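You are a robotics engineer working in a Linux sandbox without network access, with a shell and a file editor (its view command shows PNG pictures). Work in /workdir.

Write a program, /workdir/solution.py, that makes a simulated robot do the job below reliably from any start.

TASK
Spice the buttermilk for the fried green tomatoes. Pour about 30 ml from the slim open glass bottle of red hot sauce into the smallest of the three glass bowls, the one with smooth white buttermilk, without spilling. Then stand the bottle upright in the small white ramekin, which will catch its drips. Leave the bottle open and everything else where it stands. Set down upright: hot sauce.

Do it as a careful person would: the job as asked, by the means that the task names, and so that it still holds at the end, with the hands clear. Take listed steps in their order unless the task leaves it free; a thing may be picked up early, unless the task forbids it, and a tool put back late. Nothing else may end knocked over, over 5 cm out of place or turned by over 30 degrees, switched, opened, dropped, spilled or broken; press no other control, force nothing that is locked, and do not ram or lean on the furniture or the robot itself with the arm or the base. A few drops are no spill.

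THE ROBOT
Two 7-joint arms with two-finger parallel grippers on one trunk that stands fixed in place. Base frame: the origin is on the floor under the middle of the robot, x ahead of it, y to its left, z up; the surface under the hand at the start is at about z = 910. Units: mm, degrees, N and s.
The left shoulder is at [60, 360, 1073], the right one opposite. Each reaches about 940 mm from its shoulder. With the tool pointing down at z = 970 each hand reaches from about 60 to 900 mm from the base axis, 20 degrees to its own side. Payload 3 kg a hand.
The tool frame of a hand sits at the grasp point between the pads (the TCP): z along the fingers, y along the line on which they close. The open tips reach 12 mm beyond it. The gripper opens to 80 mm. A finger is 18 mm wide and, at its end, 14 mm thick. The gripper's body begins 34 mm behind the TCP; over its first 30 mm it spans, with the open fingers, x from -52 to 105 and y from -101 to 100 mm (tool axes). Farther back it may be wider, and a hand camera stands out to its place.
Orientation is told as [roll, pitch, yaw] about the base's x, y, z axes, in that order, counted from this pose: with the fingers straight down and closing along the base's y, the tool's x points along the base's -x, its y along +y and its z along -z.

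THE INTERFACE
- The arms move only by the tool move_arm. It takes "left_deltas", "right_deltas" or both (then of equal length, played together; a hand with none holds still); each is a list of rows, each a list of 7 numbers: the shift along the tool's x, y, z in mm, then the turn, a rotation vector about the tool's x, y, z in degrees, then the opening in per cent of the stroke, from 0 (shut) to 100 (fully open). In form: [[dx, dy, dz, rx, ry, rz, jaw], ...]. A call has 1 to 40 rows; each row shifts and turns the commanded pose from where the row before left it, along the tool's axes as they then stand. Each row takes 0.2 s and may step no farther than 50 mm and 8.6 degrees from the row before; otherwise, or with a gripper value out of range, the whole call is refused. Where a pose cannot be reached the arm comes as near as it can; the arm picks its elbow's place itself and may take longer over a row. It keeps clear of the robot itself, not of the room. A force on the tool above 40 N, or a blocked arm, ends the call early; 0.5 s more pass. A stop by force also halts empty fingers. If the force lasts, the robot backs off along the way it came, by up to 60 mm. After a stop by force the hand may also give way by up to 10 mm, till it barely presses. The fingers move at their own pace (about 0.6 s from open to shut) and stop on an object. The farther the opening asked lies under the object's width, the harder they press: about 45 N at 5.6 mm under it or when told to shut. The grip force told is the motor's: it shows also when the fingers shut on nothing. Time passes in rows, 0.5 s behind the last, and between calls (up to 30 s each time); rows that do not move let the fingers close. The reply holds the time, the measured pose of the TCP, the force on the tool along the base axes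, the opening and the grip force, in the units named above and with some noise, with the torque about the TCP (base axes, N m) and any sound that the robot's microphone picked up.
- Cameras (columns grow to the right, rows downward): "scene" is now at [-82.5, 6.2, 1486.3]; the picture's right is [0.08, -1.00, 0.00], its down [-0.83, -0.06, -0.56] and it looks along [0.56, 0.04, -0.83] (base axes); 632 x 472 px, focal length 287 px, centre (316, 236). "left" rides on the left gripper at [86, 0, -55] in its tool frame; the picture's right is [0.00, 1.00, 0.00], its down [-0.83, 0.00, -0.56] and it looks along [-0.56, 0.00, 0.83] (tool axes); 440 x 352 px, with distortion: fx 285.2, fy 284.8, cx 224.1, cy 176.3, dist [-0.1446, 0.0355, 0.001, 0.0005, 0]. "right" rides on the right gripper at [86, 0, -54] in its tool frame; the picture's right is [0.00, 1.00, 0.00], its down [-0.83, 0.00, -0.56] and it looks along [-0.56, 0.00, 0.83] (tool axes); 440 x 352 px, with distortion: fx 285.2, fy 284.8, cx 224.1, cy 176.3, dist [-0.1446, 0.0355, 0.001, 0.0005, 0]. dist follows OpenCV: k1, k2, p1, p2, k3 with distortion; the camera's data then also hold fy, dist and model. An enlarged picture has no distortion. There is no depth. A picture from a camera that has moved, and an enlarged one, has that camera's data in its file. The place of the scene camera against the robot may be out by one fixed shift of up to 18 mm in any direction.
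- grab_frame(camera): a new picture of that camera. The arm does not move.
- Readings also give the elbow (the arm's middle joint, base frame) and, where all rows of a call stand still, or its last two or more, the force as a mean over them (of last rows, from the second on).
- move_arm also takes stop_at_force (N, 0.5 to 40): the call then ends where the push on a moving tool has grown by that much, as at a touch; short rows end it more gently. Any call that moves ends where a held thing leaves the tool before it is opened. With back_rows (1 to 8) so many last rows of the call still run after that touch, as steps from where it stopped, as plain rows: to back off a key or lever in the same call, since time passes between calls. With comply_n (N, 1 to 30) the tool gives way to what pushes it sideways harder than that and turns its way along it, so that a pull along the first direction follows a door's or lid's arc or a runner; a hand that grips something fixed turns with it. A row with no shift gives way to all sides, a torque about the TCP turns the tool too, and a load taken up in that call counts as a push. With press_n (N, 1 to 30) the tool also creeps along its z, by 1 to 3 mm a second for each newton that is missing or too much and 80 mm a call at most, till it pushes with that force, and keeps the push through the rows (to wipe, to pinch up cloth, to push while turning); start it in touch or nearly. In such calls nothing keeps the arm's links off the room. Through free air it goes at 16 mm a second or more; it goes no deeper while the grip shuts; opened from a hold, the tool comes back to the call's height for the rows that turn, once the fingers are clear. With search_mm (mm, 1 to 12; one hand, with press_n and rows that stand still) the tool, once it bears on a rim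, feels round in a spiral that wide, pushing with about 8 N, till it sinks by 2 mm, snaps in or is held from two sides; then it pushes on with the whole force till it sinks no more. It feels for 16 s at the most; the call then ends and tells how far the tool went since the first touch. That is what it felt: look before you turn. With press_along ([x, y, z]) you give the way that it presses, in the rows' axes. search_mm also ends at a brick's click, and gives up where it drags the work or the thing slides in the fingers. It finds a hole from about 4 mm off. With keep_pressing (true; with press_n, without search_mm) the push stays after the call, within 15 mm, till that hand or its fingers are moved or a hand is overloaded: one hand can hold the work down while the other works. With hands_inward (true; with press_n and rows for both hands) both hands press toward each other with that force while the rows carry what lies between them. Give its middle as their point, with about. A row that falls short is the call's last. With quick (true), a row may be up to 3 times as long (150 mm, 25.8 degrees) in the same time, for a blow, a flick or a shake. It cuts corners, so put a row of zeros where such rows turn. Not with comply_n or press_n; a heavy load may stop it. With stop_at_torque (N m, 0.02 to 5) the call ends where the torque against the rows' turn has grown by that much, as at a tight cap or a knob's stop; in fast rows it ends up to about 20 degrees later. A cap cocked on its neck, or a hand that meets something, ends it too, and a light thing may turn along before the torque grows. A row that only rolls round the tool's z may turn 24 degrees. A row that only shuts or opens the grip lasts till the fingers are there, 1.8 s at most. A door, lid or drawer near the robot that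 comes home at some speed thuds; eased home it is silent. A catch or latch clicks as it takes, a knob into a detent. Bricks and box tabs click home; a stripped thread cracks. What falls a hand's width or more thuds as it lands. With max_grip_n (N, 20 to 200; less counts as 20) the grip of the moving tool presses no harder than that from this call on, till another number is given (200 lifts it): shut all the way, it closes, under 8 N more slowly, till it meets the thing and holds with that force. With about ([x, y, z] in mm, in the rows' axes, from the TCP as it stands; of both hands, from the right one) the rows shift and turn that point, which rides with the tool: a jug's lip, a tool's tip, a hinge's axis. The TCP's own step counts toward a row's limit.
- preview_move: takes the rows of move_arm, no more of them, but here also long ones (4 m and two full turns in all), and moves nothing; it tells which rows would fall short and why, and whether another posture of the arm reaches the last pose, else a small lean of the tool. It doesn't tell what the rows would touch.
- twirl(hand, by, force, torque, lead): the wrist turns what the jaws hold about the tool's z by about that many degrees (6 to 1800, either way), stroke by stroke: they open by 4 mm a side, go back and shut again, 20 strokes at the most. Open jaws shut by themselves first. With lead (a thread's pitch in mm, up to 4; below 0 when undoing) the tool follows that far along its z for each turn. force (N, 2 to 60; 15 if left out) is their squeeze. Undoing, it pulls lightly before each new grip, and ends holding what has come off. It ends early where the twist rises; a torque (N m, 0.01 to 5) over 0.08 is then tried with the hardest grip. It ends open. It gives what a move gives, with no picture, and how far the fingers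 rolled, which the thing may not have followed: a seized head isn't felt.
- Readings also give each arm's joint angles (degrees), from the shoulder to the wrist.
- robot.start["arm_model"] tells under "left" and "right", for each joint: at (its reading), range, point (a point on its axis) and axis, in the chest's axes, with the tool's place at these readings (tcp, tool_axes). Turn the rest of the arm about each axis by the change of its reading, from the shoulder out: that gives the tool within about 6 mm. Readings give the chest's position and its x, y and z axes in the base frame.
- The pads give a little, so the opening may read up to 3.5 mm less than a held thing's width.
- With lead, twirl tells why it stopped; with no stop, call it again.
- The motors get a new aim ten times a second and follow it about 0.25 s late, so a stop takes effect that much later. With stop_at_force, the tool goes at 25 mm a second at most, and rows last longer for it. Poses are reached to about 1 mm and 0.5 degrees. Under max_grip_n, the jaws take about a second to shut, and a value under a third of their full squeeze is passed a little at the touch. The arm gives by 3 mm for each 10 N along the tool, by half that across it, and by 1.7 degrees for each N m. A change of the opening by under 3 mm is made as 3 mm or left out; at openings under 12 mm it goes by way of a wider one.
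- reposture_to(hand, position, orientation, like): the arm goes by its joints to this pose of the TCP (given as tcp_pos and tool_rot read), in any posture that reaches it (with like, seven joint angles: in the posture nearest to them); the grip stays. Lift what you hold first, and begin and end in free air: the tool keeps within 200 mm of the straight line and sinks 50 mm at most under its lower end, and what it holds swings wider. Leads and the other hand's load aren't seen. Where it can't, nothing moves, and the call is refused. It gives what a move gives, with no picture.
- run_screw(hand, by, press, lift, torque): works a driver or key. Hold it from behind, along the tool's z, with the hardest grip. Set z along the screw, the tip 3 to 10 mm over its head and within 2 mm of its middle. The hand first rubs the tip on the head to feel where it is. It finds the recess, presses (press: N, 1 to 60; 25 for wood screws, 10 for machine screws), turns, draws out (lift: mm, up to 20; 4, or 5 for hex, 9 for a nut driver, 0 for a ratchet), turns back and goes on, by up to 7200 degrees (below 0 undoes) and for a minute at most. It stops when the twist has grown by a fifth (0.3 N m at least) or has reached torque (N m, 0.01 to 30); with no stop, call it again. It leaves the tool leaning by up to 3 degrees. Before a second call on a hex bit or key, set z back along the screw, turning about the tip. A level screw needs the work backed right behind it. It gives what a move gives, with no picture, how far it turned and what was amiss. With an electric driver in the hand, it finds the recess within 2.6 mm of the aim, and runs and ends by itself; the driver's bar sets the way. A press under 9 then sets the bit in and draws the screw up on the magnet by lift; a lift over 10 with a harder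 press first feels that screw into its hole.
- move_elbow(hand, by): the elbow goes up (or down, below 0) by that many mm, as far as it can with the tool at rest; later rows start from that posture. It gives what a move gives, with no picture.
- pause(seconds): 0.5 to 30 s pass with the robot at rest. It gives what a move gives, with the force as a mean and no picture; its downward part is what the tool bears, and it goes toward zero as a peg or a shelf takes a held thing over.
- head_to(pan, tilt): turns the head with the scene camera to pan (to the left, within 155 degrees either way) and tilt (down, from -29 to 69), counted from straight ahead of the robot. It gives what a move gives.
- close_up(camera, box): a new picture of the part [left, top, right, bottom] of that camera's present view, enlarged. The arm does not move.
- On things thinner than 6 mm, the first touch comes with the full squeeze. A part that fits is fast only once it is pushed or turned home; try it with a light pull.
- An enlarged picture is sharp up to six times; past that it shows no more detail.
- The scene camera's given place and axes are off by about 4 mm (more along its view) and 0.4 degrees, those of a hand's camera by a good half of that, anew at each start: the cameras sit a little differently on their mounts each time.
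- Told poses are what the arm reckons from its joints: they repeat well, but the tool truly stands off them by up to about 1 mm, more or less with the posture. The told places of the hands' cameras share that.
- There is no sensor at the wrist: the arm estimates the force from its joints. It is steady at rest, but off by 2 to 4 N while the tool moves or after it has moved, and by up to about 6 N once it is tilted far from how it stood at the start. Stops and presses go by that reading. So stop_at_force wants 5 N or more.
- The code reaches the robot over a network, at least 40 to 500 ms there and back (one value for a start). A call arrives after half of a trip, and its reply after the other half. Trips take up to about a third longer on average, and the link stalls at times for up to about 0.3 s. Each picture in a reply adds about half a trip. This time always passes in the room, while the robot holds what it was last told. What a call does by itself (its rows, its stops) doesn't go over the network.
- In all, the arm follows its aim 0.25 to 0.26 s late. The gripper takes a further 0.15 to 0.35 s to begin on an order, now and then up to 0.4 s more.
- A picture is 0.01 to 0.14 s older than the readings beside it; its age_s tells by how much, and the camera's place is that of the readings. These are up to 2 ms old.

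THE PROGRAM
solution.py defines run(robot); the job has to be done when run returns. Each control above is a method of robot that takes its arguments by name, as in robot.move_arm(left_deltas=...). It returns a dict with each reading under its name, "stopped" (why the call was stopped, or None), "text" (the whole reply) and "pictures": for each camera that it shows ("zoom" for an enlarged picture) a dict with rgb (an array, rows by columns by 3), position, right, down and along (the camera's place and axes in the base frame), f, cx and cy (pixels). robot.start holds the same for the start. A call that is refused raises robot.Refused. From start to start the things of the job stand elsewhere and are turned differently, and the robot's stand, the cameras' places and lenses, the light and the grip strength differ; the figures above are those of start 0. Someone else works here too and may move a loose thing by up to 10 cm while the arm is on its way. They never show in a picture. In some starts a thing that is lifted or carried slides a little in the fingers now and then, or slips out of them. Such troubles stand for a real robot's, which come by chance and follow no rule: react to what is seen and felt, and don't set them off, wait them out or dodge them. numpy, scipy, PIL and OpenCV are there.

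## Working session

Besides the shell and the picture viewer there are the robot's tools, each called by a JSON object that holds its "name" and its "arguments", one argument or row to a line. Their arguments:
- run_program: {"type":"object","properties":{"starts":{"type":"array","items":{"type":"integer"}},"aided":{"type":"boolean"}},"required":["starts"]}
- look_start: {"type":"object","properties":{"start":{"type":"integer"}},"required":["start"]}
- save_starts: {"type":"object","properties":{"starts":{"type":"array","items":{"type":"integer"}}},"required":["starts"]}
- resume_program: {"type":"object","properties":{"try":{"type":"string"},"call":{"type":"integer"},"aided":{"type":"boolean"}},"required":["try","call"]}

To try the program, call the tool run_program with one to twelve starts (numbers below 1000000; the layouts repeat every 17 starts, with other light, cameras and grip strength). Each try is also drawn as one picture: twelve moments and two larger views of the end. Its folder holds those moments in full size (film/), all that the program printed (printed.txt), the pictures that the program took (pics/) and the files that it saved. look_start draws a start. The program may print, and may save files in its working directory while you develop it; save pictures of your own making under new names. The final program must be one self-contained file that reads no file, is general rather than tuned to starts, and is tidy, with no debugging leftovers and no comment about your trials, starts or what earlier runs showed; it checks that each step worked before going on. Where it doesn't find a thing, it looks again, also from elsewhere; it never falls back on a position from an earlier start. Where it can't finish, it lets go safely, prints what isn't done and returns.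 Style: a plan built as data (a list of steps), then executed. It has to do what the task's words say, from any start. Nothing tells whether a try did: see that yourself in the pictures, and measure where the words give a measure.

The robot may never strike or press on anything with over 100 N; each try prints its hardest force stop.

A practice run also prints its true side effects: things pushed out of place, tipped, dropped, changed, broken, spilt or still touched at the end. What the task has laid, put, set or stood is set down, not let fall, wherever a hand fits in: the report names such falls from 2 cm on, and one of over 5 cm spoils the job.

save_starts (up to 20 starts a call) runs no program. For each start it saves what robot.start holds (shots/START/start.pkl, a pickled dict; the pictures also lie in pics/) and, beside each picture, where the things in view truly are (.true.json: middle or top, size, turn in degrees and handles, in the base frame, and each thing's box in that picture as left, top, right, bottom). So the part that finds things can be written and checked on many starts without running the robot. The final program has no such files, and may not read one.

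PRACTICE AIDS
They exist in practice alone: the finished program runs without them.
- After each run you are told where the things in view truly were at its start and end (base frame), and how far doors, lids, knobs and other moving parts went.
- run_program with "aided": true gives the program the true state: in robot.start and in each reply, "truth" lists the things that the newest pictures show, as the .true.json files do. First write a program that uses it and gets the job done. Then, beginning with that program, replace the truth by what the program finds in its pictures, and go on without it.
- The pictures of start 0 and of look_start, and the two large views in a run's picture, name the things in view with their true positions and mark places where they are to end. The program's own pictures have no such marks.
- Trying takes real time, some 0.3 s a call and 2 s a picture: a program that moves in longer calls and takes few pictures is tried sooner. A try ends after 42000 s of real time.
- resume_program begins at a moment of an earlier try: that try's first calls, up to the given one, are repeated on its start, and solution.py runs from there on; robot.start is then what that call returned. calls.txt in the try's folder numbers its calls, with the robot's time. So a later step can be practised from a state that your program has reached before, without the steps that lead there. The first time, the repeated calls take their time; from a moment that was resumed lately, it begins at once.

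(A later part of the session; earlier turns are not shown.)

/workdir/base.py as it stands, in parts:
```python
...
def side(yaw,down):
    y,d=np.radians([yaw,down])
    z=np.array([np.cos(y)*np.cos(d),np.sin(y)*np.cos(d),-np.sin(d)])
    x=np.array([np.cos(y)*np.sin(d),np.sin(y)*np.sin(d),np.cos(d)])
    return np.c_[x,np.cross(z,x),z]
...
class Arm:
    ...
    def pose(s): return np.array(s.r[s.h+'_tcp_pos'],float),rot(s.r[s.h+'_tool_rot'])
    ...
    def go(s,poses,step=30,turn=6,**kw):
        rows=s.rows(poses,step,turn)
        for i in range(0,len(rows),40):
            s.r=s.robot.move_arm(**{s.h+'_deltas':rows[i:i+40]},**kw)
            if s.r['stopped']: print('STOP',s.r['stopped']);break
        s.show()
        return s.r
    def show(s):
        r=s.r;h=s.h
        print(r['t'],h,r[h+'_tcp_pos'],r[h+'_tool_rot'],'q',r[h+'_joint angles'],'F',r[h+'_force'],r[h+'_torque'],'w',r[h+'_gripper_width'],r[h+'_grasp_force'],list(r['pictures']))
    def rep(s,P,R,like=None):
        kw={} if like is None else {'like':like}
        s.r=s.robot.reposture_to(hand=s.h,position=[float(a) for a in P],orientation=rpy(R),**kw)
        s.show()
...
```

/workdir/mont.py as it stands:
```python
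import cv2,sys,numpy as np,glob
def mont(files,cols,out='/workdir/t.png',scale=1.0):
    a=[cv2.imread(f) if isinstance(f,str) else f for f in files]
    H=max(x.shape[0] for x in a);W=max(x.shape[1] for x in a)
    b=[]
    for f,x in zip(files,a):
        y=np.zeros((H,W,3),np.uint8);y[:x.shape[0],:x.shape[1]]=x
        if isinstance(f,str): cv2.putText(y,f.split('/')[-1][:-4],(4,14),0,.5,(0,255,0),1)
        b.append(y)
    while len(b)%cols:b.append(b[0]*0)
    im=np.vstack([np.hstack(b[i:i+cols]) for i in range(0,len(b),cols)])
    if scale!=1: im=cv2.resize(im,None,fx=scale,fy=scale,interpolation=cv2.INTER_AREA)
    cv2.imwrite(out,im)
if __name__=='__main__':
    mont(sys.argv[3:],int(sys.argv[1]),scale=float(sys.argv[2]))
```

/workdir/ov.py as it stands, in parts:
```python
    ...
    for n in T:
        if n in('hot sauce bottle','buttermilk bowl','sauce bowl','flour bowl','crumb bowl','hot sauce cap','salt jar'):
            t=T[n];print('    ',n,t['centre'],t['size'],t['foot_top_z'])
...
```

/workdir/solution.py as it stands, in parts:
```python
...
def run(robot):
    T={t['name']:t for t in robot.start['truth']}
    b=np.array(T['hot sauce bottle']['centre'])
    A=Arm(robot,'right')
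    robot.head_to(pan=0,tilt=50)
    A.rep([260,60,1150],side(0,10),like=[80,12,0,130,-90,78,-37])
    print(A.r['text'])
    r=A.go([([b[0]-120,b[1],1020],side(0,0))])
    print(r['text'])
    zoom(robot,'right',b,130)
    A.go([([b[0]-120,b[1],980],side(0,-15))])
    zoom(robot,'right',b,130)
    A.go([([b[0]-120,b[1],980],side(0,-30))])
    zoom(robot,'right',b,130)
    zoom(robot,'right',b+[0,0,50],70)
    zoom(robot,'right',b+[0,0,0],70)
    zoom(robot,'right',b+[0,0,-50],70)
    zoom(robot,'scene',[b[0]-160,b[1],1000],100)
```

View /workdir/t.png

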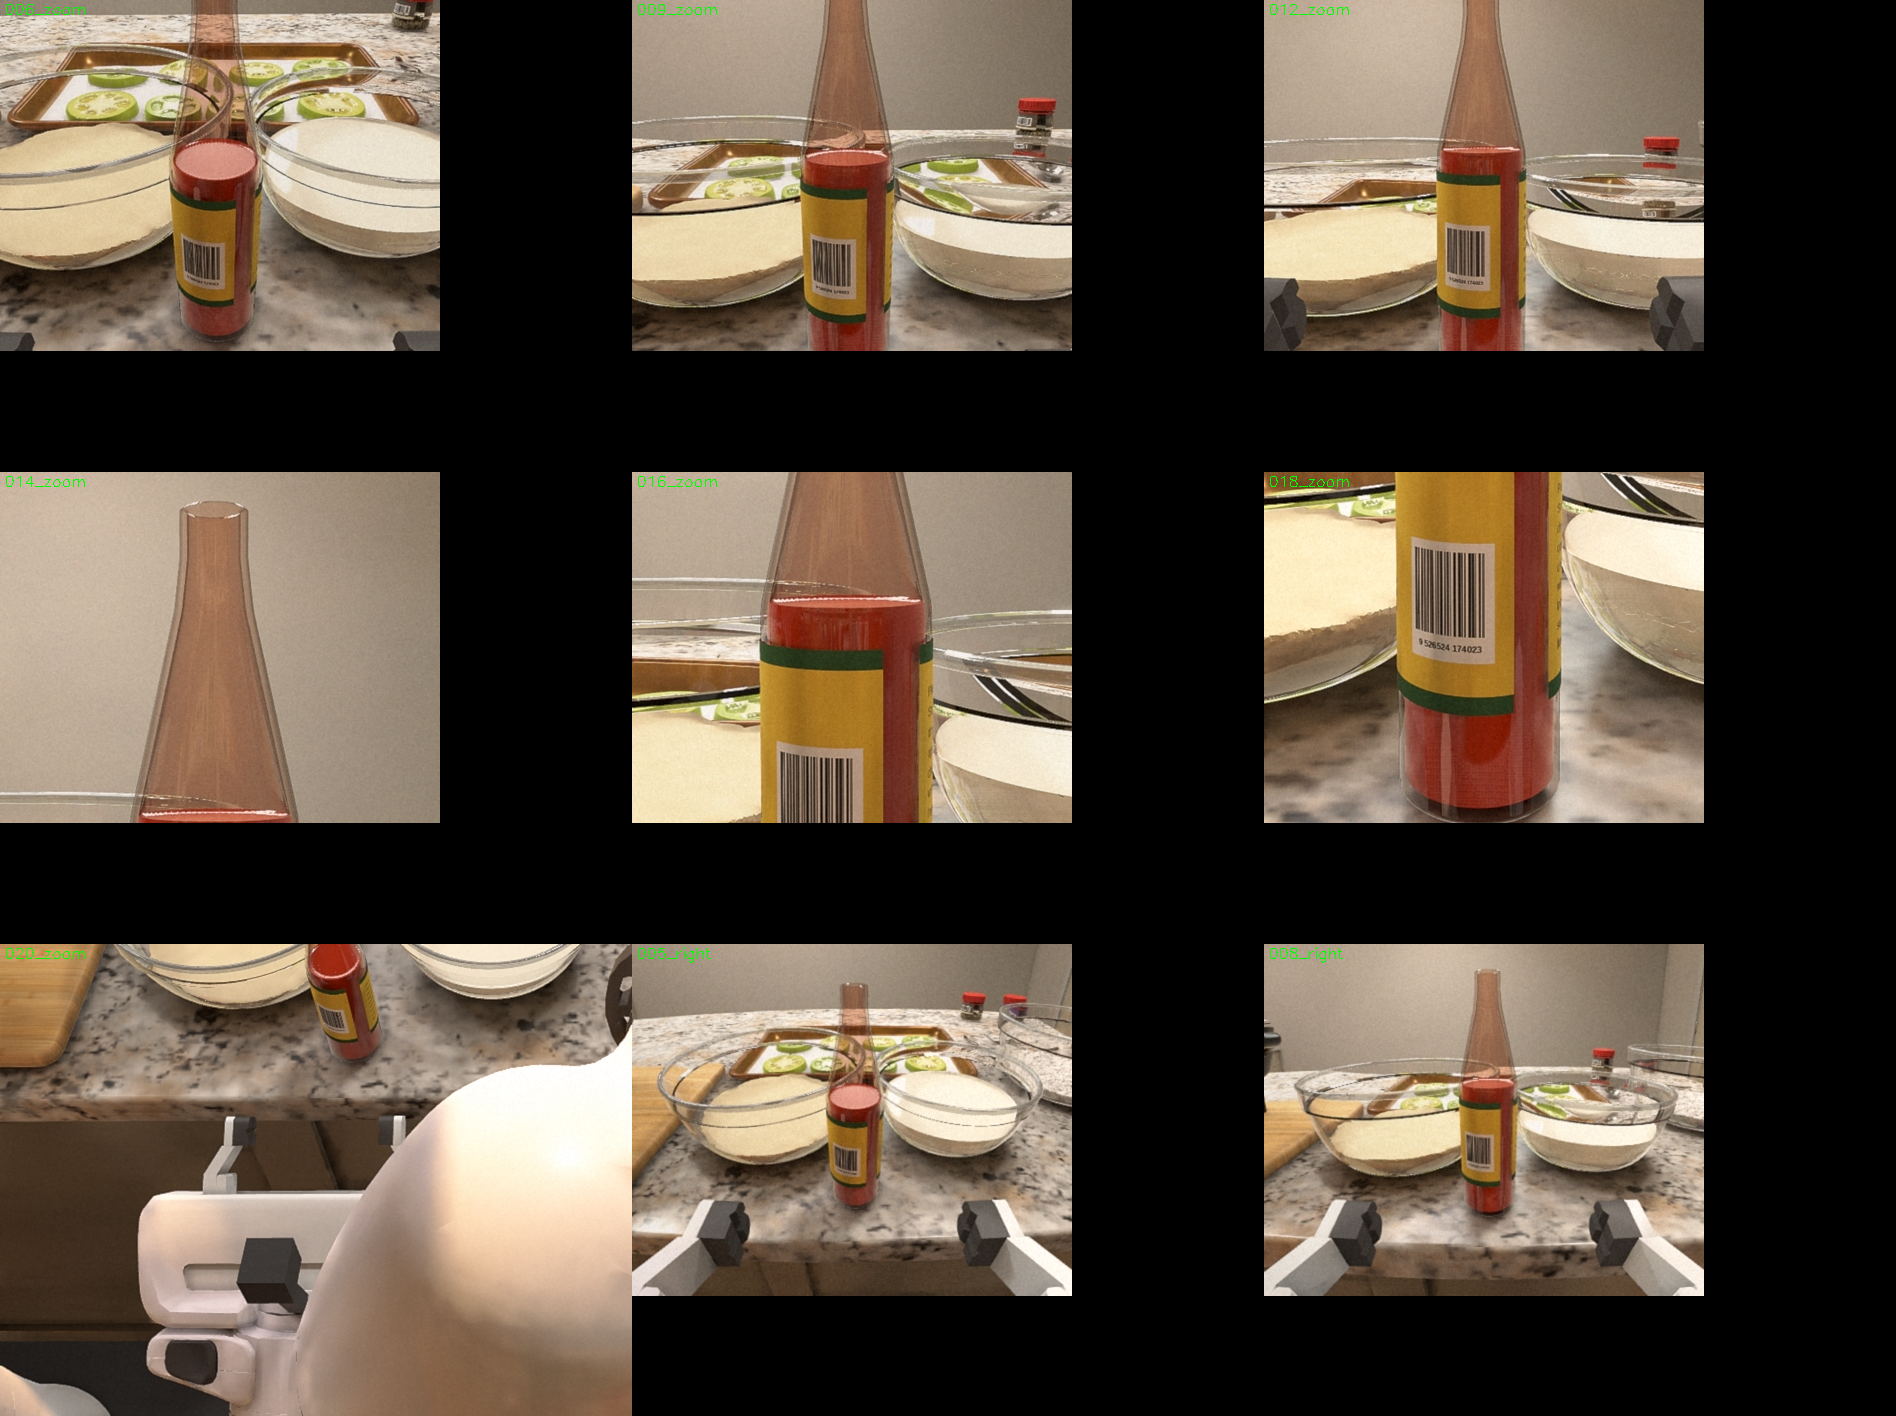

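View /workdir/runs/003_start0/film.png

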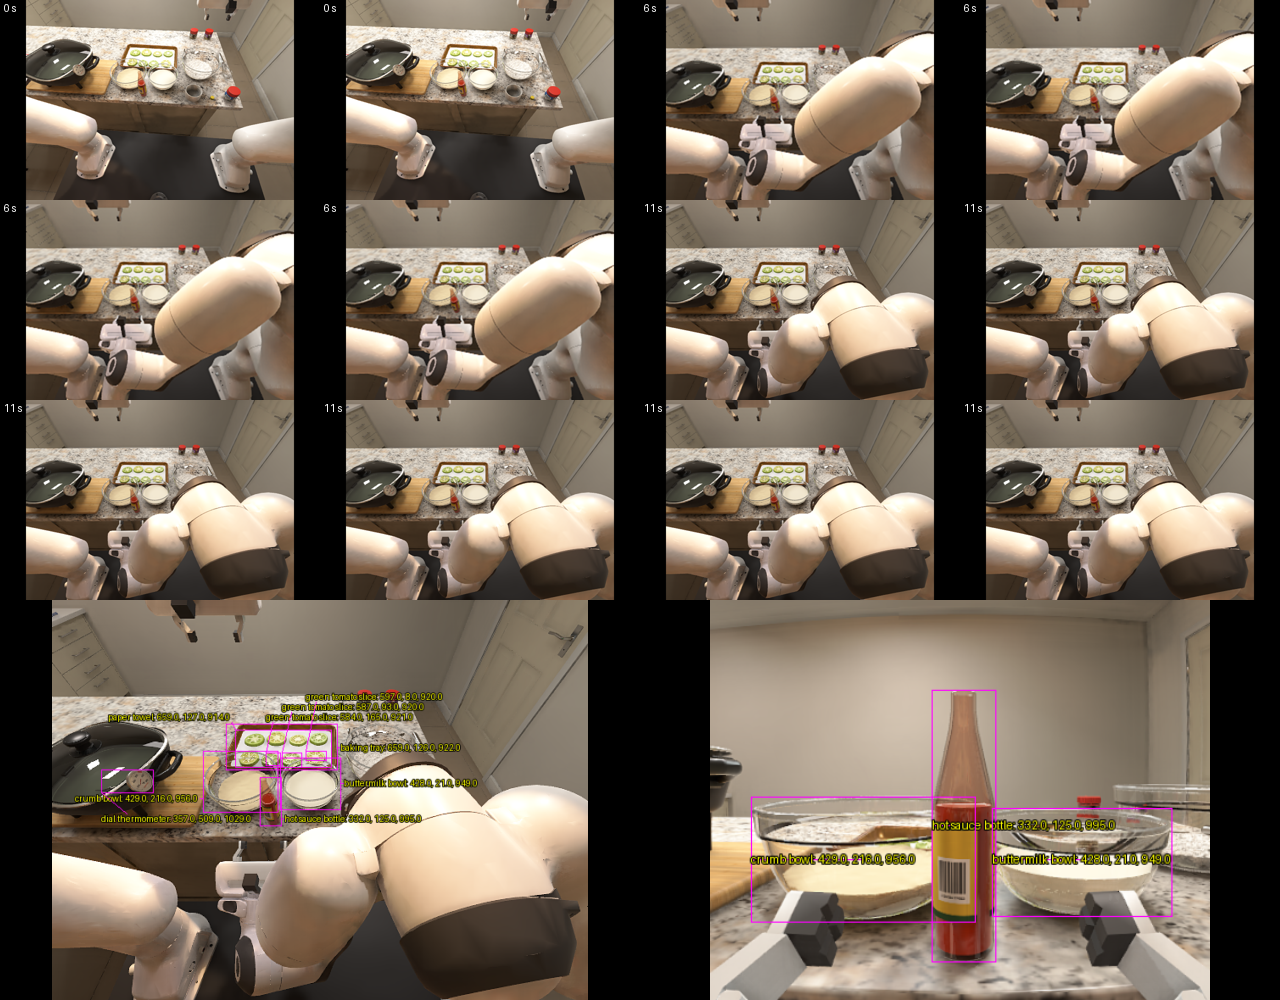

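```bash
cd /workdir; cat > util.py <<'E'
import json,cv2,numpy as np
def load(f):
    f=f[:-4] if f.endswith('.png') else f
    p=json.load(open(f+'.json'))
    for k in('position','right','down','along','dist'):
        if k in p:p[k]=np.array(p[k],float)
    p['rgb']=cv2.imread(f+'.png')[:,:,::-1].copy()
    return p
def project(p,X):
    d=np.asarray(X,float)-p['position'];z=d@p['along']
    x=d@p['right']/z;y=d@p['down']/z
    if p.get('dist') is not None:
        k1,k2,p1,p2,k3=p['dist'];r=x*x+y*y;g=1+r*(k1+r*(k2+r*k3))
        x,y=x*g+2*p1*x*y+p2*(r+2*x*x),y*g+p1*(r+2*y*y)+2*p2*x*y
    return np.stack([p['cx']+p['f']*x,p['cy']+p.get('fy',p['f'])*y],-1)
def sample(p,X):
    uv=project(p,X).astype(np.float32)
    return cv2.remap(p['rgb'],uv[...,0],uv[...,1],cv2.INTER_LINEAR)
E
cat runs/003_start0/pics/01[3468]*.json; python3 - <<'E'
from util import *
out=[]
S=8
for n,(z0,z1) in (('014',(88,178)),('016',(45,135)),('018',(-10,80))):
    p=load(f'runs/003_start0/pics/{n}_zoom')
    y,z=np.meshgrid(np.arange(30,-30,-1/S),np.arange(z1,z0,-1/S))
    im=sample(p,np.stack([y*0+332,y+125,z+910],-1))[:,:,::-1].copy()
    for zz in range((z0//10+1)*10,z1,10):
        v=int((z1-zz)*S);cv2.line(im,(0,v),(50,v),(0,255,0),1);cv2.putText(im,str(zz),(2,v-2),0,.5,(0,255,0))
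    for yy in range(-25,26,5):
        u=int((30-yy)*S);cv2.line(im,(u,0),(u,15),(0,255,0),1)
    out.append(im)
cv2.imwrite('t.png',np.hstack(out))
E
```

```text
{"position": [121.2, 126.3, 1024.0], "right": [-0.0013, -1.0, 0.0018], "down": [-0.0705, -0.0018, -0.9975], "along": [0.9975, -0.0014, -0.0705], "f": 285.2, "cx": 224.1, "cy": 176.3, "fy": 284.8, "dist": [-0.1446, 0.0355, 0.001, 0.0005, 0], "model": "radial", "age_s": 0.034}{"position": [121.3, 126.3, 1024.0], "right": [-0.0013, -1.0, 0.0018], "down": [-0.0707, -0.0018, -0.9975], "along": [0.9975, -0.0015, -0.0707], "f": 866.4, "cx": 217.2, "cy": 330.2, "age_s": 0.044}{"position": [121.3, 126.3, 1024.1], "right": [-0.0014, -1.0, 0.0017], "down": [-0.0708, -0.0016, -0.9975], "along": [0.9975, -0.0015, -0.0708], "f": 877.8, "cx": 217.1, "cy": 116.4, "age_s": 0.021}{"position": [121.3, 126.3, 1024.1], "right": [-0.0014, -1.0, 0.0016], "down": [-0.0708, -0.0016, -0.9975], "along": [0.9975, -0.0015, -0.0708], "f": 846.3, "cx": 217.3, "cy": -82.6, "age_s": 0.044}
```

View /workdir/t.png

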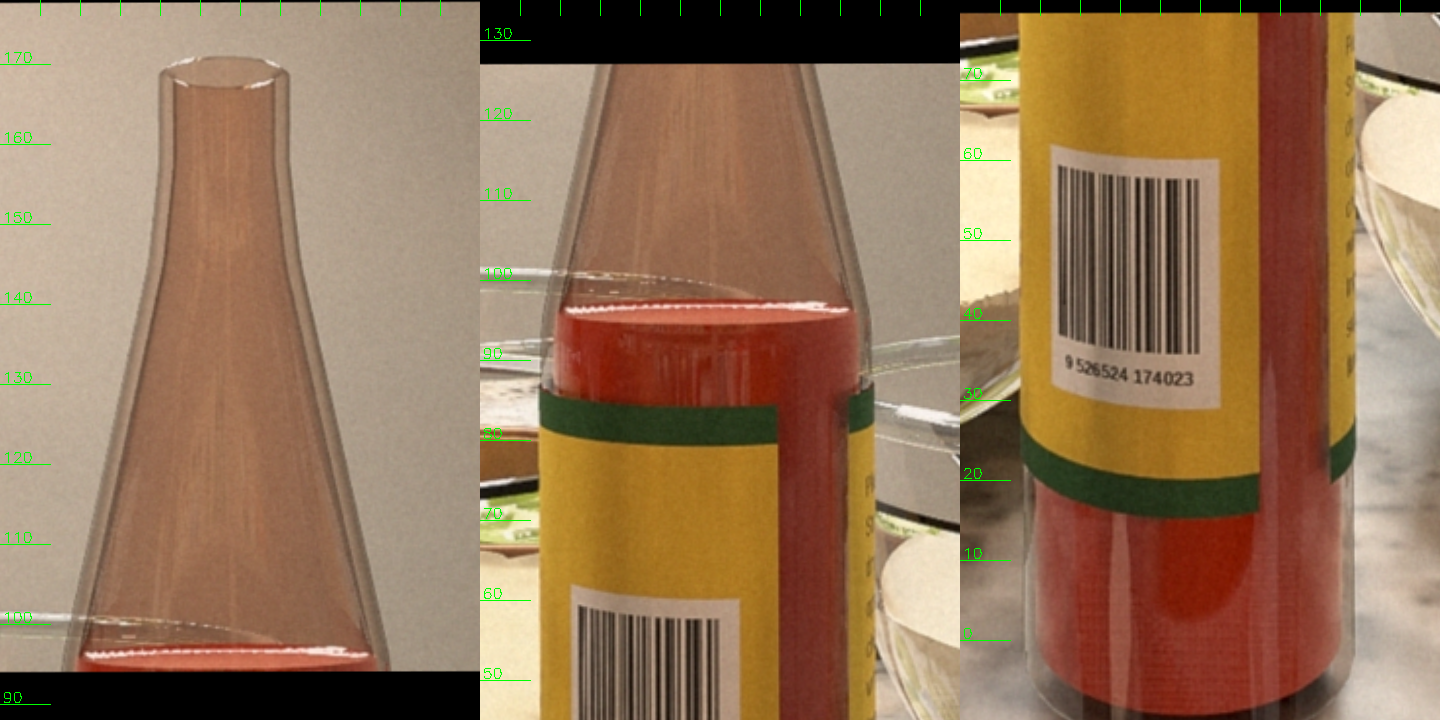

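```bash
cd /workdir; python3 - <<'E'
from util import *
from scipy.ndimage import gaussian_filter
S=10
p=load('runs/003_start0/pics/014_zoom')
y,z=np.meshgrid(np.arange(30,-30,-1/S),np.arange(94,170,1/S))
im=sample(p,np.stack([y*0+332,y+125,z+910],-1)).astype(float)
for zz in [103,106,110,115,120,125,130,135,140,143,146,149,152,155,158,161,164,166]:
    i=int((zz-94)*S);row=im[i-5:i+5].mean(0);g=np.gradient(gaussian_filter(row[:,1],1.))
    ys=y[0]
    from scipy.signal import find_peaks
    a,_=find_peaks(-g,height=.6);b,_=find_peaks(g,height=.6)
    a=a[ys[a]>6.5];b=b[ys[b]<-2.5]
    print(zz,np.round(ys[a],1),np.round(ys[b],1))
E
cat > vol.py <<'E'
import numpy as np
H=np.array([3,95,100,146,158,171.]);Rr=np.array([18.7,18.7,18.1,7.7,6.4,6.3])
h=np.arange(3.25,171,.5);r=np.interp(h,H,Rr)
def vol(level): return np.interp(level,h+.25,np.cumsum(np.pi*r*r*.5))/1000
def keep(t,head=0):
    t=np.radians(t)
    s=(-Rr[-1]*np.sin(t)+(171-h)*np.cos(t)+head)/np.sin(t)
    c=np.clip(s/r,-1,1)
    return float((r*r*(np.pi/2+np.arcsin(c)+c*np.sqrt(1-c*c))).sum()*.5/1000)
if __name__=='__main__':
    print([(l,round(vol(l))) for l in (70,88,98,110,120,171)])
    for t in range(60,93,1): print(t,round(keep(t),1),round(keep(t,2),1))
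E
python3 vol.py
```

```text
103 [22.  20.8 20.1 18.8 17.3 16.  15.4 10.2  8.7  7.3] [ -4.9 -11.9 -13.2 -13.6 -15.2 -17.1 -22.2 -26.9 -29.1]
106 [28.5 26.7 25.5 23.6 22.2 20.1 18.2 15.5 14.7 14.1 13.3 12.1 10.   9.2
  8.1  7.5] [ -4.8  -6.1  -9.  -10.6 -12.1 -14.5 -16.4 -17.4 -22.8]
110 [25.6 23.5 20.1 19.2 17.2 16.  14.9 14.  13.3 11.5  9.2  7. ] [ -4.4  -6.   -7.9  -9.9 -11.8 -13.6 -15.6 -26.3 -28.7]
115 [28.1 21.6 18.2 16.2 13.8 13.2 11.7  8.7  6.8] [ -3.9  -4.9  -9.9 -10.1 -10.6 -11.1 -12.5 -14.5 -15.8 -22.2 -23.6 -25.
 -26.6]
120 [29.6 27.8 26.2 25.  24.1 23.2 20.  19.1 17.  15.1 13.3 12.4  8.2] [ -4.2  -5.8  -6.6  -7.6  -8.9  -9.8 -11.4 -13.3 -14.7 -15.9 -17.4 -18.5
 -26.8]
125 [28.8 26.6 24.9 23.9 21.8 18.1 15.9 14.  11.4  8.5] [ -2.9  -4.6  -7.3  -8.1  -8.4 -10.3 -12.2 -13.1 -14.3 -18.6 -23.7 -25. ]
130 [28.  26.8 23.8 22.7 21.7 20.6 14.9 12.9 10.3  7.5] [ -5.3  -7.2  -9.2 -11.1 -13.5 -16.3 -23.9 -27.9 -28.7]
135 [22.2 20.5 19.3 16.3 13.7 11.9  9.9] [ -4.   -6.4  -8.   -9.9 -12.1 -21.5 -23.7 -24.8 -25.7 -27.9]
140 [27.5 24.1 22.  21.2 19.  18.  16.1 14.2 12.7 10.8] [ -3.4  -5.7  -6.9  -8.8 -13.6 -19.2 -20.4 -22.2 -26.7 -27.9]
143 [28.4 25.3 21.5 20.2 19.2 17.9 16.1 14.9 13.2 12.  10.1] [ -3.1  -5.1  -6.2  -8.1 -13.2 -13.9 -19.5 -22.8 -23.6 -25.2 -26.3 -27.1]
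146 [29.6 28.5 27.2 24.3 23.2 21.8 17.8 13.7 11.5  9.6  8. ] [ -2.9  -3.6  -5.7  -7.5  -9.2 -10.3 -13.9 -15.1 -17.2 -20.4 -24.7 -26.6
 -28.8]
149 [29.1 28.4 25.  24.2 23.7 18.2 14.2 12.3 11.2  9.3  6.7] [ -4.3  -5.3  -7.2  -9.3 -12.7 -13.5 -14.4 -15.  -19.9 -21.2 -29.7]
152 [29.6 25.7 24.8 21.6 19.7 17.7 16.8 15.4 13.7 11.6 10.8  8.9] [ -5.   -6.9  -9.3 -11.4 -15.  -26.7 -28.1]
155 [29.7 28.1 25.9 24.2 20.6 19.4 18.7 14.8 13.2 10.5  8.7] [ -4.7  -6.5  -7.6 -13.1 -17.  -21.5 -24.2]
158 [29.7 26.6 24.6 20.  15.5 13.2 10.3  9.   8.4] [ -3.   -4.4  -6.2 -12.7 -16.9 -17.7 -18.7 -26.6]
161 [29.5 25.1 23.7 21.3 19.9 18.5 14.8 13.5 12.1 10.2  8.4] [ -2.8  -3.2  -4.4  -6.2 -10.9 -21.7 -26.9]
164 [29.2 26.2 25.  23.4 21.3 18.8 18.  17.  14.7 13.4 12.3 11.1 10.3  8.4] [ -3.2  -4.4  -6.2  -8.5  -9.6 -11.3 -14.  -15.4 -19.5 -21.8 -23.8 -26.4]
166 [29.4 27.2 24.9 23.3 21.2 19.9 15.3 10.3  8.4  6.6] [ -3.2  -4.4  -6.2 -11.6 -15.7 -25.9 -29.4]
[(70, 74), (88, 93), (98, 104), (110, 115), (120, 122), (171, 135)]
60 133.8 134.4
61 133.8 134.3
62 133.7 134.3
63 133.6 134.2
64 133.5 134.1
65 133.4 134.1
66 133.2 134.0
67 133.0 133.9
68 132.8 133.8
69 132.5 133.6
70 132.2 133.5
71 131.6 133.2
72 130.9 132.9
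73 129.9 132.3
74 128.7 131.5
75 127.2 130.4
76 125.4 129.1
77 123.2 127.4
78 120.6 125.3
79 117.4 122.8
80 113.4 119.6
81 108.5 115.6
82 102.2 110.5
83 94.9 103.9
84 87.1 96.5
85 78.8 88.6
86 70.3 80.2
87 61.7 71.7
88 53.1 63.0
89 44.6 54.4
90 36.4 45.9
91 28.5 37.6
92 21.1 29.7
```

```bash
cd /workdir; cat base.py > solution.py; cat >> solution.py <<'E'
def run(robot):
    T={t['name']:t for t in robot.start['truth']}
    b=np.array(T['hot sauce bottle']['centre']);bw=np.array(T['buttermilk bowl']['centre']);rm=np.array(T['sauce bowl']['centre'])
    A=Arm(robot,'left');B=Arm(robot,'right')
    robot.head_to(pan=0,tilt=50)
    psi,al,gh=20,10,84
    R=side(psi,al);G=np.array([b[0],b[1],910+gh]);u=side(psi,0)[:,2]
    A.rep(G-u*110+[0,0,130],R,like=[75,-15,0,150,-75,85,-35])
    A.jaw=78
    A.go([(G-u*90,R)])
    A.go([(G-u*2,R)],step=15)
    A.jaw=0
    A.r=robot.move_arm(left_deltas=[[0,0,0,0,0,0,0]]*3);A.show()
    print(robot.pause(seconds=2)['left_force'])
    A.go([(G-u*2+[0,0,15],R)],step=5)
    print(robot.pause(seconds=2)['left_force'])
    A.go([(G-u*2+[0,0,120],R)],step=15)
    def lip_pose(t,lip,yaw=0):
        Rt=side(yaw,al+t);S=side(yaw,t)
        return lip-S[:,0]*(171-gh)-S[:,2]*10,Rt
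    def at(t):
        tr=np.radians(t)
        z=988+18+max(171*np.cos(tr)*min(1,np.clip((80-t)/20,0,1)+.55)+12*np.sin(tr),20)
        return lip_pose(t,np.array([bw[0]+5-90*max(0,1-t/50),bw[1],z]))
    A.go([at(0)],step=20)
    cam=np.array([bw[0]-70,bw[1]-230,1060.])
    Rb=side(90,-25)
    B.rep(cam-Rb@[86,0,-54],Rb,like=[20,0,0,150,-120,60,-35]) if 0 else None
    def look():
        robot.pause(seconds=1)
        r=robot.close_up(camera='left',box=[120,120,330,288])
        print([t for t in r['truth'] if 'bottle' in t['name']])
    look()
    for t in (82,83.5,85,86):
        A.go([at(a) for a in (10,20,30,40,50,60,70,75)],step=25,turn=6)
        A.go([at(t)],turn=1)
        for k in range(3):
            print(robot.pause(seconds=2)['left_force'])
            robot.close_up(camera='left',box=[120,0,330,168])
        r=robot.close_up(camera='scene',box=[250,150,380,247])
        print([t for t in r['truth'] if 'bottle' in t['name']])
        A.go([at(a) for a in (75,70,60,50,40,30,20,10,0)],step=25,turn=6)
        look()
    R=side(10,al);u=side(10,0)[:,2]
    P=np.array([rm[0],rm[1],910+gh])-2*u
    A.go([(P+[0,0,110],R)],step=20)
    A.go([(P+[0,0,25],R)],step=15)
    print(A.go([(P+[0,0,-3],R)],step=2,stop_at_force=6)['text'])
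    A.jaw=90
    A.r=robot.move_arm(left_deltas=[[0,0,0,0,0,0,90]]*3);A.show()
    P,R=A.pose()
    A.go([(P-u*80,R),(P-u*80+[0,0,120],R)],step=15)
E
```

```text
(no output)
```

{"name": "run_program", "arguments": {
  "starts": [0],
  "aided": true
}}

```text
start 0: the program ran to its end; ended at 123 s after 66 calls; force stops 0; side effects: hot sauce was dropped, not set down; picture: runs/004_start0/film.png
truly, at the start (base frame, mm): hot sauce bottle middle [332.0, 125.0, 995.0], turned 128.0 degrees; buttermilk bowl middle [428.0, 21.0, 949.0], turned 90.0 degrees; sauce bowl middle [343.0, -153.0, 933.0], turned 134.0 degrees; flour bowl middle [540.0, -200.0, 963.0], turned 90.0 degrees; salt jar cap middle [342.0, -355.0, 969.0], turned 102.0 degrees; whisk middle [600.0, -375.0, 937.0], turned -180.0 degrees; teaspoon middle [715.0, -120.0, 917.0], turned 176.0 degrees; crumb bowl middle [429.0, 216.0, 956.0], turned 90.0 degrees; hot sauce cap middle [330.0, -260.0, 917.0], turned 90.0 degrees; dial thermometer middle [357.0, 509.0, 1029.0], turned -10.0 degrees; salt jar middle [342.0, -355.0, 942.0], turned 102.0 degrees; dredging fork middle [745.0, -250.0, 921.0], turned 94.0 degrees; green tomato slice middle [597.0, 8.0, 920.0], turned -129.0 degrees; green tomato slice middle [584.0, 165.0, 921.0], turned 137.0 degrees; green tomato slice middle [594.0, 241.0, 920.0], turned 90.0 degrees; green tomato slice middle [706.0, -3.0, 920.0], turned 59.0 degrees
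truly, at the end (base frame, mm): hot sauce bottle middle [345.0, -153.0, 1003.0], turned 118.0 degrees; buttermilk bowl middle [428.0, 21.0, 949.0], turned 90.0 degrees; salt jar cap middle [342.0, -355.0, 969.0], turned 102.0 degrees; flour bowl middle [540.0, -200.0, 963.0], turned 90.0 degrees; green tomato slice middle [597.0, 8.0, 920.0], turned -129.0 degrees; whisk middle [600.0, -375.0, 937.0], turned -180.0 degrees; teaspoon middle [715.0, -120.0, 917.0], turned 176.0 degrees; dredging fork middle [745.0, -250.0, 921.0], turned 94.0 degrees; green tomato slice middle [587.0, 93.0, 920.0], turned -176.0 degrees; crumb bowl middle [429.0, 216.0, 956.0], turned 90.0 degrees; green tomato slice middle [706.0, -3.0, 920.0], turned 59.0 degrees; green tomato slice middle [584.0, 165.0, 921.0], turned 137.0 degrees
uce bottle', 'centre': [336.0, 22.0, 1091.0], 'size': [41.0, 41.0, 171.0], 'yaw': 108.0, 'tilt': 0, 'foot_top_z': [1006.0, 1177.0]}]
87.8 left [346.2, 21.2, 1041.1] [-0.1, 5.5, -179.9] q [84.3, -20.6, -32.1, 142.6, -19.1, 53.3, -115.0] F [-0.9, -1.2, -1.0] [0.09, -0.14, 0.05] w 38.9 45.1 []
90.8 left [345.7, 21.6, 1029.3] [-0.2, -6.4, -179.8] q [87.6, -16.2, -38.1, 138.4, -5.9, 58.8, -125.6] F [-1.7, 0.3, -1.6] [-0.02, -0.25, 0.08] w 38.9 45.2 []
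[-1.5, 0.3, -1.6]
[-1.5, 0.2, -1.5]
[-1.5, 0.3, -1.5]
[{'name': 'hot sauce bottle', 'centre': [348.0, 22.0, 1027.0], 'size': [41.0, 41.0, 171.0], 'yaw': 92.0, 'tilt': 86, 'foot_top_z': [995.0, 1058.0]}]
103.5 left [332.8, 20.9, 1090.5] [1.4, 80.3, -178.8] q [66.5, -22.8, 6.9, 157.1, -93.4, 68.9, -45.7] F [3.6, -5.3, -0.2] [0.14, 0.46, 0.6] w 38.9 44.8 []
[{'name': 'hot sauce bottle', 'centre': [335.0, 21.0, 1092.0], 'size': [41.0, 41.0, 171.0], 'yaw': 108.0, 'tilt': 0, 'foot_top_z': [1006.0, 1177.0]}]
107.8 left [341.6, -153.4, 1103.5] [0.1, 79.9, -169.6] q [68.1, 10.3, 13.4, 118.8, -83.0, 86.4, -51.3] F [2.7, -4.6, -1.5] [0.11, 0.28, 0.7] w 38.9 44.8 []
108.7 left [341.8, -153.4, 1098.9] [0.0, 79.9, -169.7] q [68.1, 10.6, 13.4, 119.0, -83.1, 86.3, -50.8] F [2.8, -4.8, -0.7] [0.13, 0.35, 0.55] w 38.9 45.0 []
120.7 left [341.8, -153.4, 1098.6] [0.1, 79.9, -169.7] q [68.1, 10.6, 13.4, 119.0, -83.1, 86.3, -50.7] F [2.6, -4.8, -0.7] [0.12, 0.38, 0.54] w 38.9 45.3 []
t: 120.7
left_tcp_pos: [341.8, -153.4, 1098.6]
left_tool_rot: [0.1, 79.9, -169.7]
left_force: [2.6, -4.8, -0.7]
left_torque: [0.12, 0.38, 0.54]
left_gripper_width: 38.9
left_grasp_force: 45.3
left_joint angles: [68.1, 10.6, 13.4, 119.0, -83.1, 86.3, -50.7]
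left_elbow: [92.9, 226.1, 1369.0]
right_tcp_pos: [527.4, -205.9, 1238.1]
right_tool_rot: [0.1, 0.0, 0.1]
right_force: [-0.8, 0.5, -0.4]
right_torque: [-0.05, -0.09, 0.05]
right_gripper_width: 79.9
right_grasp_force: 0.1
right_joint angles: [9.8, -12.3, 7.4, 107.6, 1.7, 84.5, 16.8]
right_elbow: [70.8, -347.0, 1399.1]
left joints allow a turn about the tool's z of: [150.0, -170.0]
chest position: [0.0, 0.1, 1073.2]
chest axes: [[1.0, 0.0, 0.0], [0.0, 1.0, 0.0], [0.0, 0.0, 1.0]]
head pan, tilt: [0.0, 50.0]
122.3 left [341.9, -153.4, 1098.6] [0.1, 79.9, -169.7] q [68.1, 10.6, 13.4, 119.0, -83.1, 86.3, -50.7] F [2.4, -5.1, 1.1] [0.1, 0.3, 0.55] w 71.6 0.0 []
123.2 left [341.9, -153.4, 1098.6] [0.1, 79.9, -169.7] q [68.1, 10.6, 13.4, 119.0, -83.1, 86.3, -50.7] F [2.5, -4.9, 1.1] [0.1, 0.3, 0.54] w 71.6 0.1 []
```

```bash
cd /workdir/runs/004_start0; head -60 printed.txt | cut -c1-220; cat calls.txt | tail -12; ls pics; python3 /workdir/mont.py 4 1 $(for f in pics/*zoom.png; do python3 -c "
import cv2,sys
if cv2.imread('$f').shape[1]==440: print('$f')"; done)
```

```text
4.1 left [228.5, 87.3, 1124.6] [-0.9, 80.3, -161.0] q [81.9, -28.4, 13.9, 156.1, -62.2, 98.4, -49.0] F [2.4, -4.6, 1.2] [0.12, 0.38, 0.61] w 79.9 0.1 []
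5.7 left [247.5, 94.0, 993.2] [-0.3, 80.0, -160.2] q [77.0, -9.6, 14.1, 159.6, -65.8, 89.5, -28.4] F [3.2, -3.9, 1.6] [-0.05, 0.43, 0.67] w 61.9 0.0 []
7.5 left [329.3, 124.6, 994.1] [1.8, 79.8, -158.1] q [67.6, -13.1, 6.1, 163.5, -81.2, 81.6, -29.5] F [0.6, -6.0, 1.3] [0.18, 0.28, 0.63] w 61.9 0.1 []
9.6 left [329.2, 124.4, 994.2] [1.4, 79.8, -158.6] q [67.6, -13.1, 6.1, 163.5, -81.2, 81.7, -29.6] F [0.9, -5.9, 1.2] [0.19, 0.26, 0.65] w 38.9 44.9 []
[1.0, -6.0, 1.1]
13.4 left [330.6, 123.6, 1008.2] [-1.3, 79.9, -161.3] q [70.6, -15.6, 3.1, 163.6, -81.2, 82.6, -32.5] F [1.5, -5.4, -1.2] [0.16, 0.29, 0.73] w 38.9 44.9 []
[1.3, -5.4, -1.2]
18.3 left [330.2, 125.3, 1114.3] [2.0, 80.1, -158.1] q [70.0, -33.6, 4.3, 162.6, -78.3, 85.0, -50.9] F [2.5, -4.6, -1.3] [0.08, 0.26, 0.59] w 38.9 45.1 []
20.1 left [332.8, 20.4, 1089.9] [-0.4, 79.9, 179.9] q [71.3, -22.2, 2.5, 156.7, -93.3, 70.9, -46.3] F [0.9, -4.0, 0.3] [0.15, 0.51, 0.44] w 38.9 44.7 []
[{'name': 'hot sauce bottle', 'centre': [336.0, 21.0, 1091.0], 'size': [41.0, 41.0, 171.0], 'yaw': 108.0, 'tilt': 0, 'foot_top_z': [1005.0, 1176.0]}]
25.6 left [347.0, 21.1, 1040.8] [0.1, 5.0, -179.8] q [87.4, -21.1, -35.2, 142.4, -19.9, 53.7, -114.5] F [-0.8, -0.1, -0.7] [0.05, -0.15, -0.01] w 38.9 45.5 []
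27.8 left [345.2, 21.2, 1028.0] [0.1, -2.1, 179.6] q [89.7, -18.4, -39.2, 140.7, -11.9, 55.6, -121.3] F [-1.9, 0.7, -1.3] [-0.09, -0.2, 0.17] w 38.9 44.7 []
[-1.8, 0.8, -1.2]
[-1.9, 0.9, -1.1]
[-1.9, 0.8, -1.1]
[{'name': 'hot sauce bottle', 'centre': [348.0, 22.0, 1025.0], 'size': [41.0, 41.0, 171.0], 'yaw': 92.0, 'tilt': 82, 'foot_top_z': [987.0, 1063.0]}]
40.6 left [332.8, 20.6, 1090.4] [-1.4, 80.0, 178.7] q [70.2, -22.5, 3.4, 156.9, -93.4, 70.3, -46.4] F [3.8, -5.7, -0.4] [0.25, 0.4, 0.66] w 38.9 44.5 []
[{'name': 'hot sauce bottle', 'centre': [335.0, 21.0, 1091.0], 'size': [41.0, 41.0, 171.0], 'yaw': 108.0, 'tilt': 0, 'foot_top_z': [1006.0, 1177.0]}]
46.1 left [346.2, 20.9, 1040.2] [0.0, 5.2, -179.8] q [86.2, -20.8, -34.0, 142.5, -19.6, 53.5, -114.5] F [-1.8, -0.8, -0.6] [0.15, -0.24, 0.07] w 38.9 44.5 []
48.5 left [345.7, 21.3, 1028.5] [0.0, -3.8, 179.9] q [89.0, -17.5, -38.9, 139.7, -9.5, 56.9, -123.1] F [-1.9, -0.2, -0.7] [0.03, -0.18, 0.01] w 38.9 44.9 []
[-2.0, -0.4, -0.8]
[-2.1, -0.5, -0.6]
[-2.0, -0.2, -0.6]
[{'name': 'hot sauce bottle', 'centre': [348.0, 21.0, 1025.0], 'size': [41.0, 41.0, 171.0], 'yaw': 92.0, 'tilt': 84, 'foot_top_z': [990.0, 1061.0]}]
61.2 left [333.1, 21.2, 1089.5] [0.2, 80.2, 179.9] q [70.5, -22.6, 3.1, 157.2, -94.0, 70.4, -45.9] F [2.2, -4.5, -1.0] [0.18, 0.3, 0.59] w 38.9 44.9 []
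[{'name': 'hot sauce bottle', 'centre': [336.0, 21.0, 1091.0], 'size': [41.0, 41.0, 171.0], 'yaw': 108.0, 'tilt': 0, 'foot_top_z': [1005.0, 1176.0]}]
66.7 left [345.5, 20.7, 1040.8] [0.0, 5.0, -179.7] q [84.9, -20.5, -32.7, 142.5, -18.8, 53.5, -115.0] F [-0.8, 0.4, -0.9] [0.06, -0.07, 0.02] w 38.9 45.1 []
69.5 left [345.9, 20.6, 1028.2] [-0.2, -4.9, -179.8] q [87.8, -16.6, -38.0, 139.0, -7.5, 57.6, -124.3] F [-1.9, 0.4, -0.6] [-0.08, -0.28, 0.05] w 38.9 44.7 []
[-1.9, 0.3, -0.5]
[-2.0, 0.3, -0.4]
[-1.9, 0.3, -0.4]
[{'name': 'hot sauce bottle', 'centre': [348.0, 21.0, 1025.0], 'size': [41.0, 41.0, 171.0], 'yaw': 92.0, 'tilt': 85, 'foot_top_z': [992.0, 1059.0]}]
82.3 left [333.2, 21.4, 1089.9] [1.5, 79.5, -179.1] q [68.4, -23.2, 4.6, 157.3, -93.7, 68.6, -46.2] F [3.1, -4.9, 0.4] [0.28, 0.44, 0.56] w 38.9 44.7 []
[{'name': 'hot sauce bottle', 'centre': [336.0, 22.0, 1091.0], 'size': [41.0, 41.0, 171.0], 'yaw': 108.0, 'tilt': 0, 'foot_top_z': [1006.0, 1177.0]}]
87.8 left [346.2, 21.2, 1041.1] [-0.1, 5.5, -179.9] q [84.3, -20.6, -32.1, 142.6, -19.1, 53.3, -115.0] F [-0.9, -1.2, -1.0] [0.09, -0.14, 0.05] w 38.9 45.1 []
90.8 left [345.7, 21.6, 1029.3] [-0.2, -6.4, -179.8] q [87.6, -16.2, -38.1, 138.4, -5.9, 58.8, -125.6] F [-1.7, 0.3, -1.6] [-0.02, -0.25, 0.08] w 38.9 45.2 []
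[-1.5, 0.3, -1.6]
[-1.5, 0.2, -1.5]
[-1.5, 0.3, -1.5]
[{'name': 'hot sauce bottle', 'centre': [348.0, 22.0, 1027.0], 'size': [41.0, 41.0, 171.0], 'yaw': 92.0, 'tilt': 86, 'foot_top_z': [995.0, 1058.0]}]
103.5 left [332.8, 20.9, 1090.5] [1.4, 80.3, -178.8] q [66.5, -22.8, 6.9, 157.1, -93.4, 68.9, -45.7] F [3.6, -5.3, -0.2] [0.14, 0.46, 0.6] w 38.9 44.8 []
[{'name': 'hot sauce bottle', 'centre': [335.0, 21.0, 1092.0], 'size': [41.0, 41.0, 171.0], 'yaw': 108.0, 'tilt': 0, 'foot_top_z': [1006.0, 1177.0]}]
107.8 left [341.6, -153.4, 1103.5] [0.1, 79.9, -169.6] q [68.1, 10.3, 13.4, 118.8, -83.0, 86.4, -51.3] F [2.7, -4.6, -1.5] [0.11, 0.28, 0.7] w 38.9 44.8 []
108.7 left [341.8, -153.4, 1098.9] [0.0, 79.9, -169.7] q [68.1, 10.6, 13.4, 119.0, -83.1, 86.3, -50.8] F [2.8, -4.8, -0.7] [0.13, 0.35, 0.55] w 38.9 45.0 []
120.7 left [341.8, -153.4, 1098.6] [0.1, 79.9, -169.7] q [68.1, 10.6, 13.4, 119.0, -83.1, 86.3, -50.7] F [2.6, -4.8, -0.7] [0.12, 0.38, 0.54] w 38.9 45.3 []
t: 120.7
left_tcp_pos: [341.8, -153.4, 1098.6]
left_tool_rot: [0.1, 79.9, -169.7]
left_force: [2.6, -4.8, -0.7]
left_torque: [0.12, 0.38, 0.54]
left_gripper_width: 38.9
left_grasp_force: 45.3
left_joint angles: [68.1, 10.6, 13.4, 119.0, -83.1, 86.3, -50.7]
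left_elbow: [92.9, 226.1, 1369.0]
right_tcp_pos: [527.4, -205.9, 1238.1]
right_tool_rot: [0.1, 0.0, 0.1]
right_force: [-0.8, 0.5, -0.4]
right_torque: [-0.05, -0.09, 0.05]
right_gripper_width: 79.9
right_grasp_force: 0.1
55 99.1 s pause
56 99.2 s close_up
57 99.4 s close_up
58 103.5 s move_arm
59 105.2 s pause
60 105.3 s close_up
61 107.8 s move_arm
62 108.7 s move_arm
63 117.3 s move_arm
64 120.7 s move_arm
65 122.3 s move_arm
66 123.2 s move_arm
000_left.json
000_left.png
000_right.json
000_right.png
000_scene.json
000_scene.png
015_zoom.json
015_zoom.png
020_zoom.json
020_zoom.png
023_zoom.json
023_zoom.png
025_zoom.json
025_zoom.png
026_zoom.json
026_zoom.png
030_zoom.json
030_zoom.png
036_zoom.json
036_zoom.png
038_zoom.json
038_zoom.png
041_zoom.json
041_zoom.png
042_zoom.json
042_zoom.png
046_zoom.json
046_zoom.png
051_zoom.json
051_zoom.png
054_zoom.json
054_zoom.png
056_zoom.json
056_zoom.png
057_zoom.json
057_zoom.png
061_zoom.json
061_zoom.png
067_zoom.json
067_zoom.png
069_zoom.json
069_zoom.png
072_zoom.json
072_zoom.png
073_zoom.json
073_zoom.png
077_zoom.json
077_zoom.png
```

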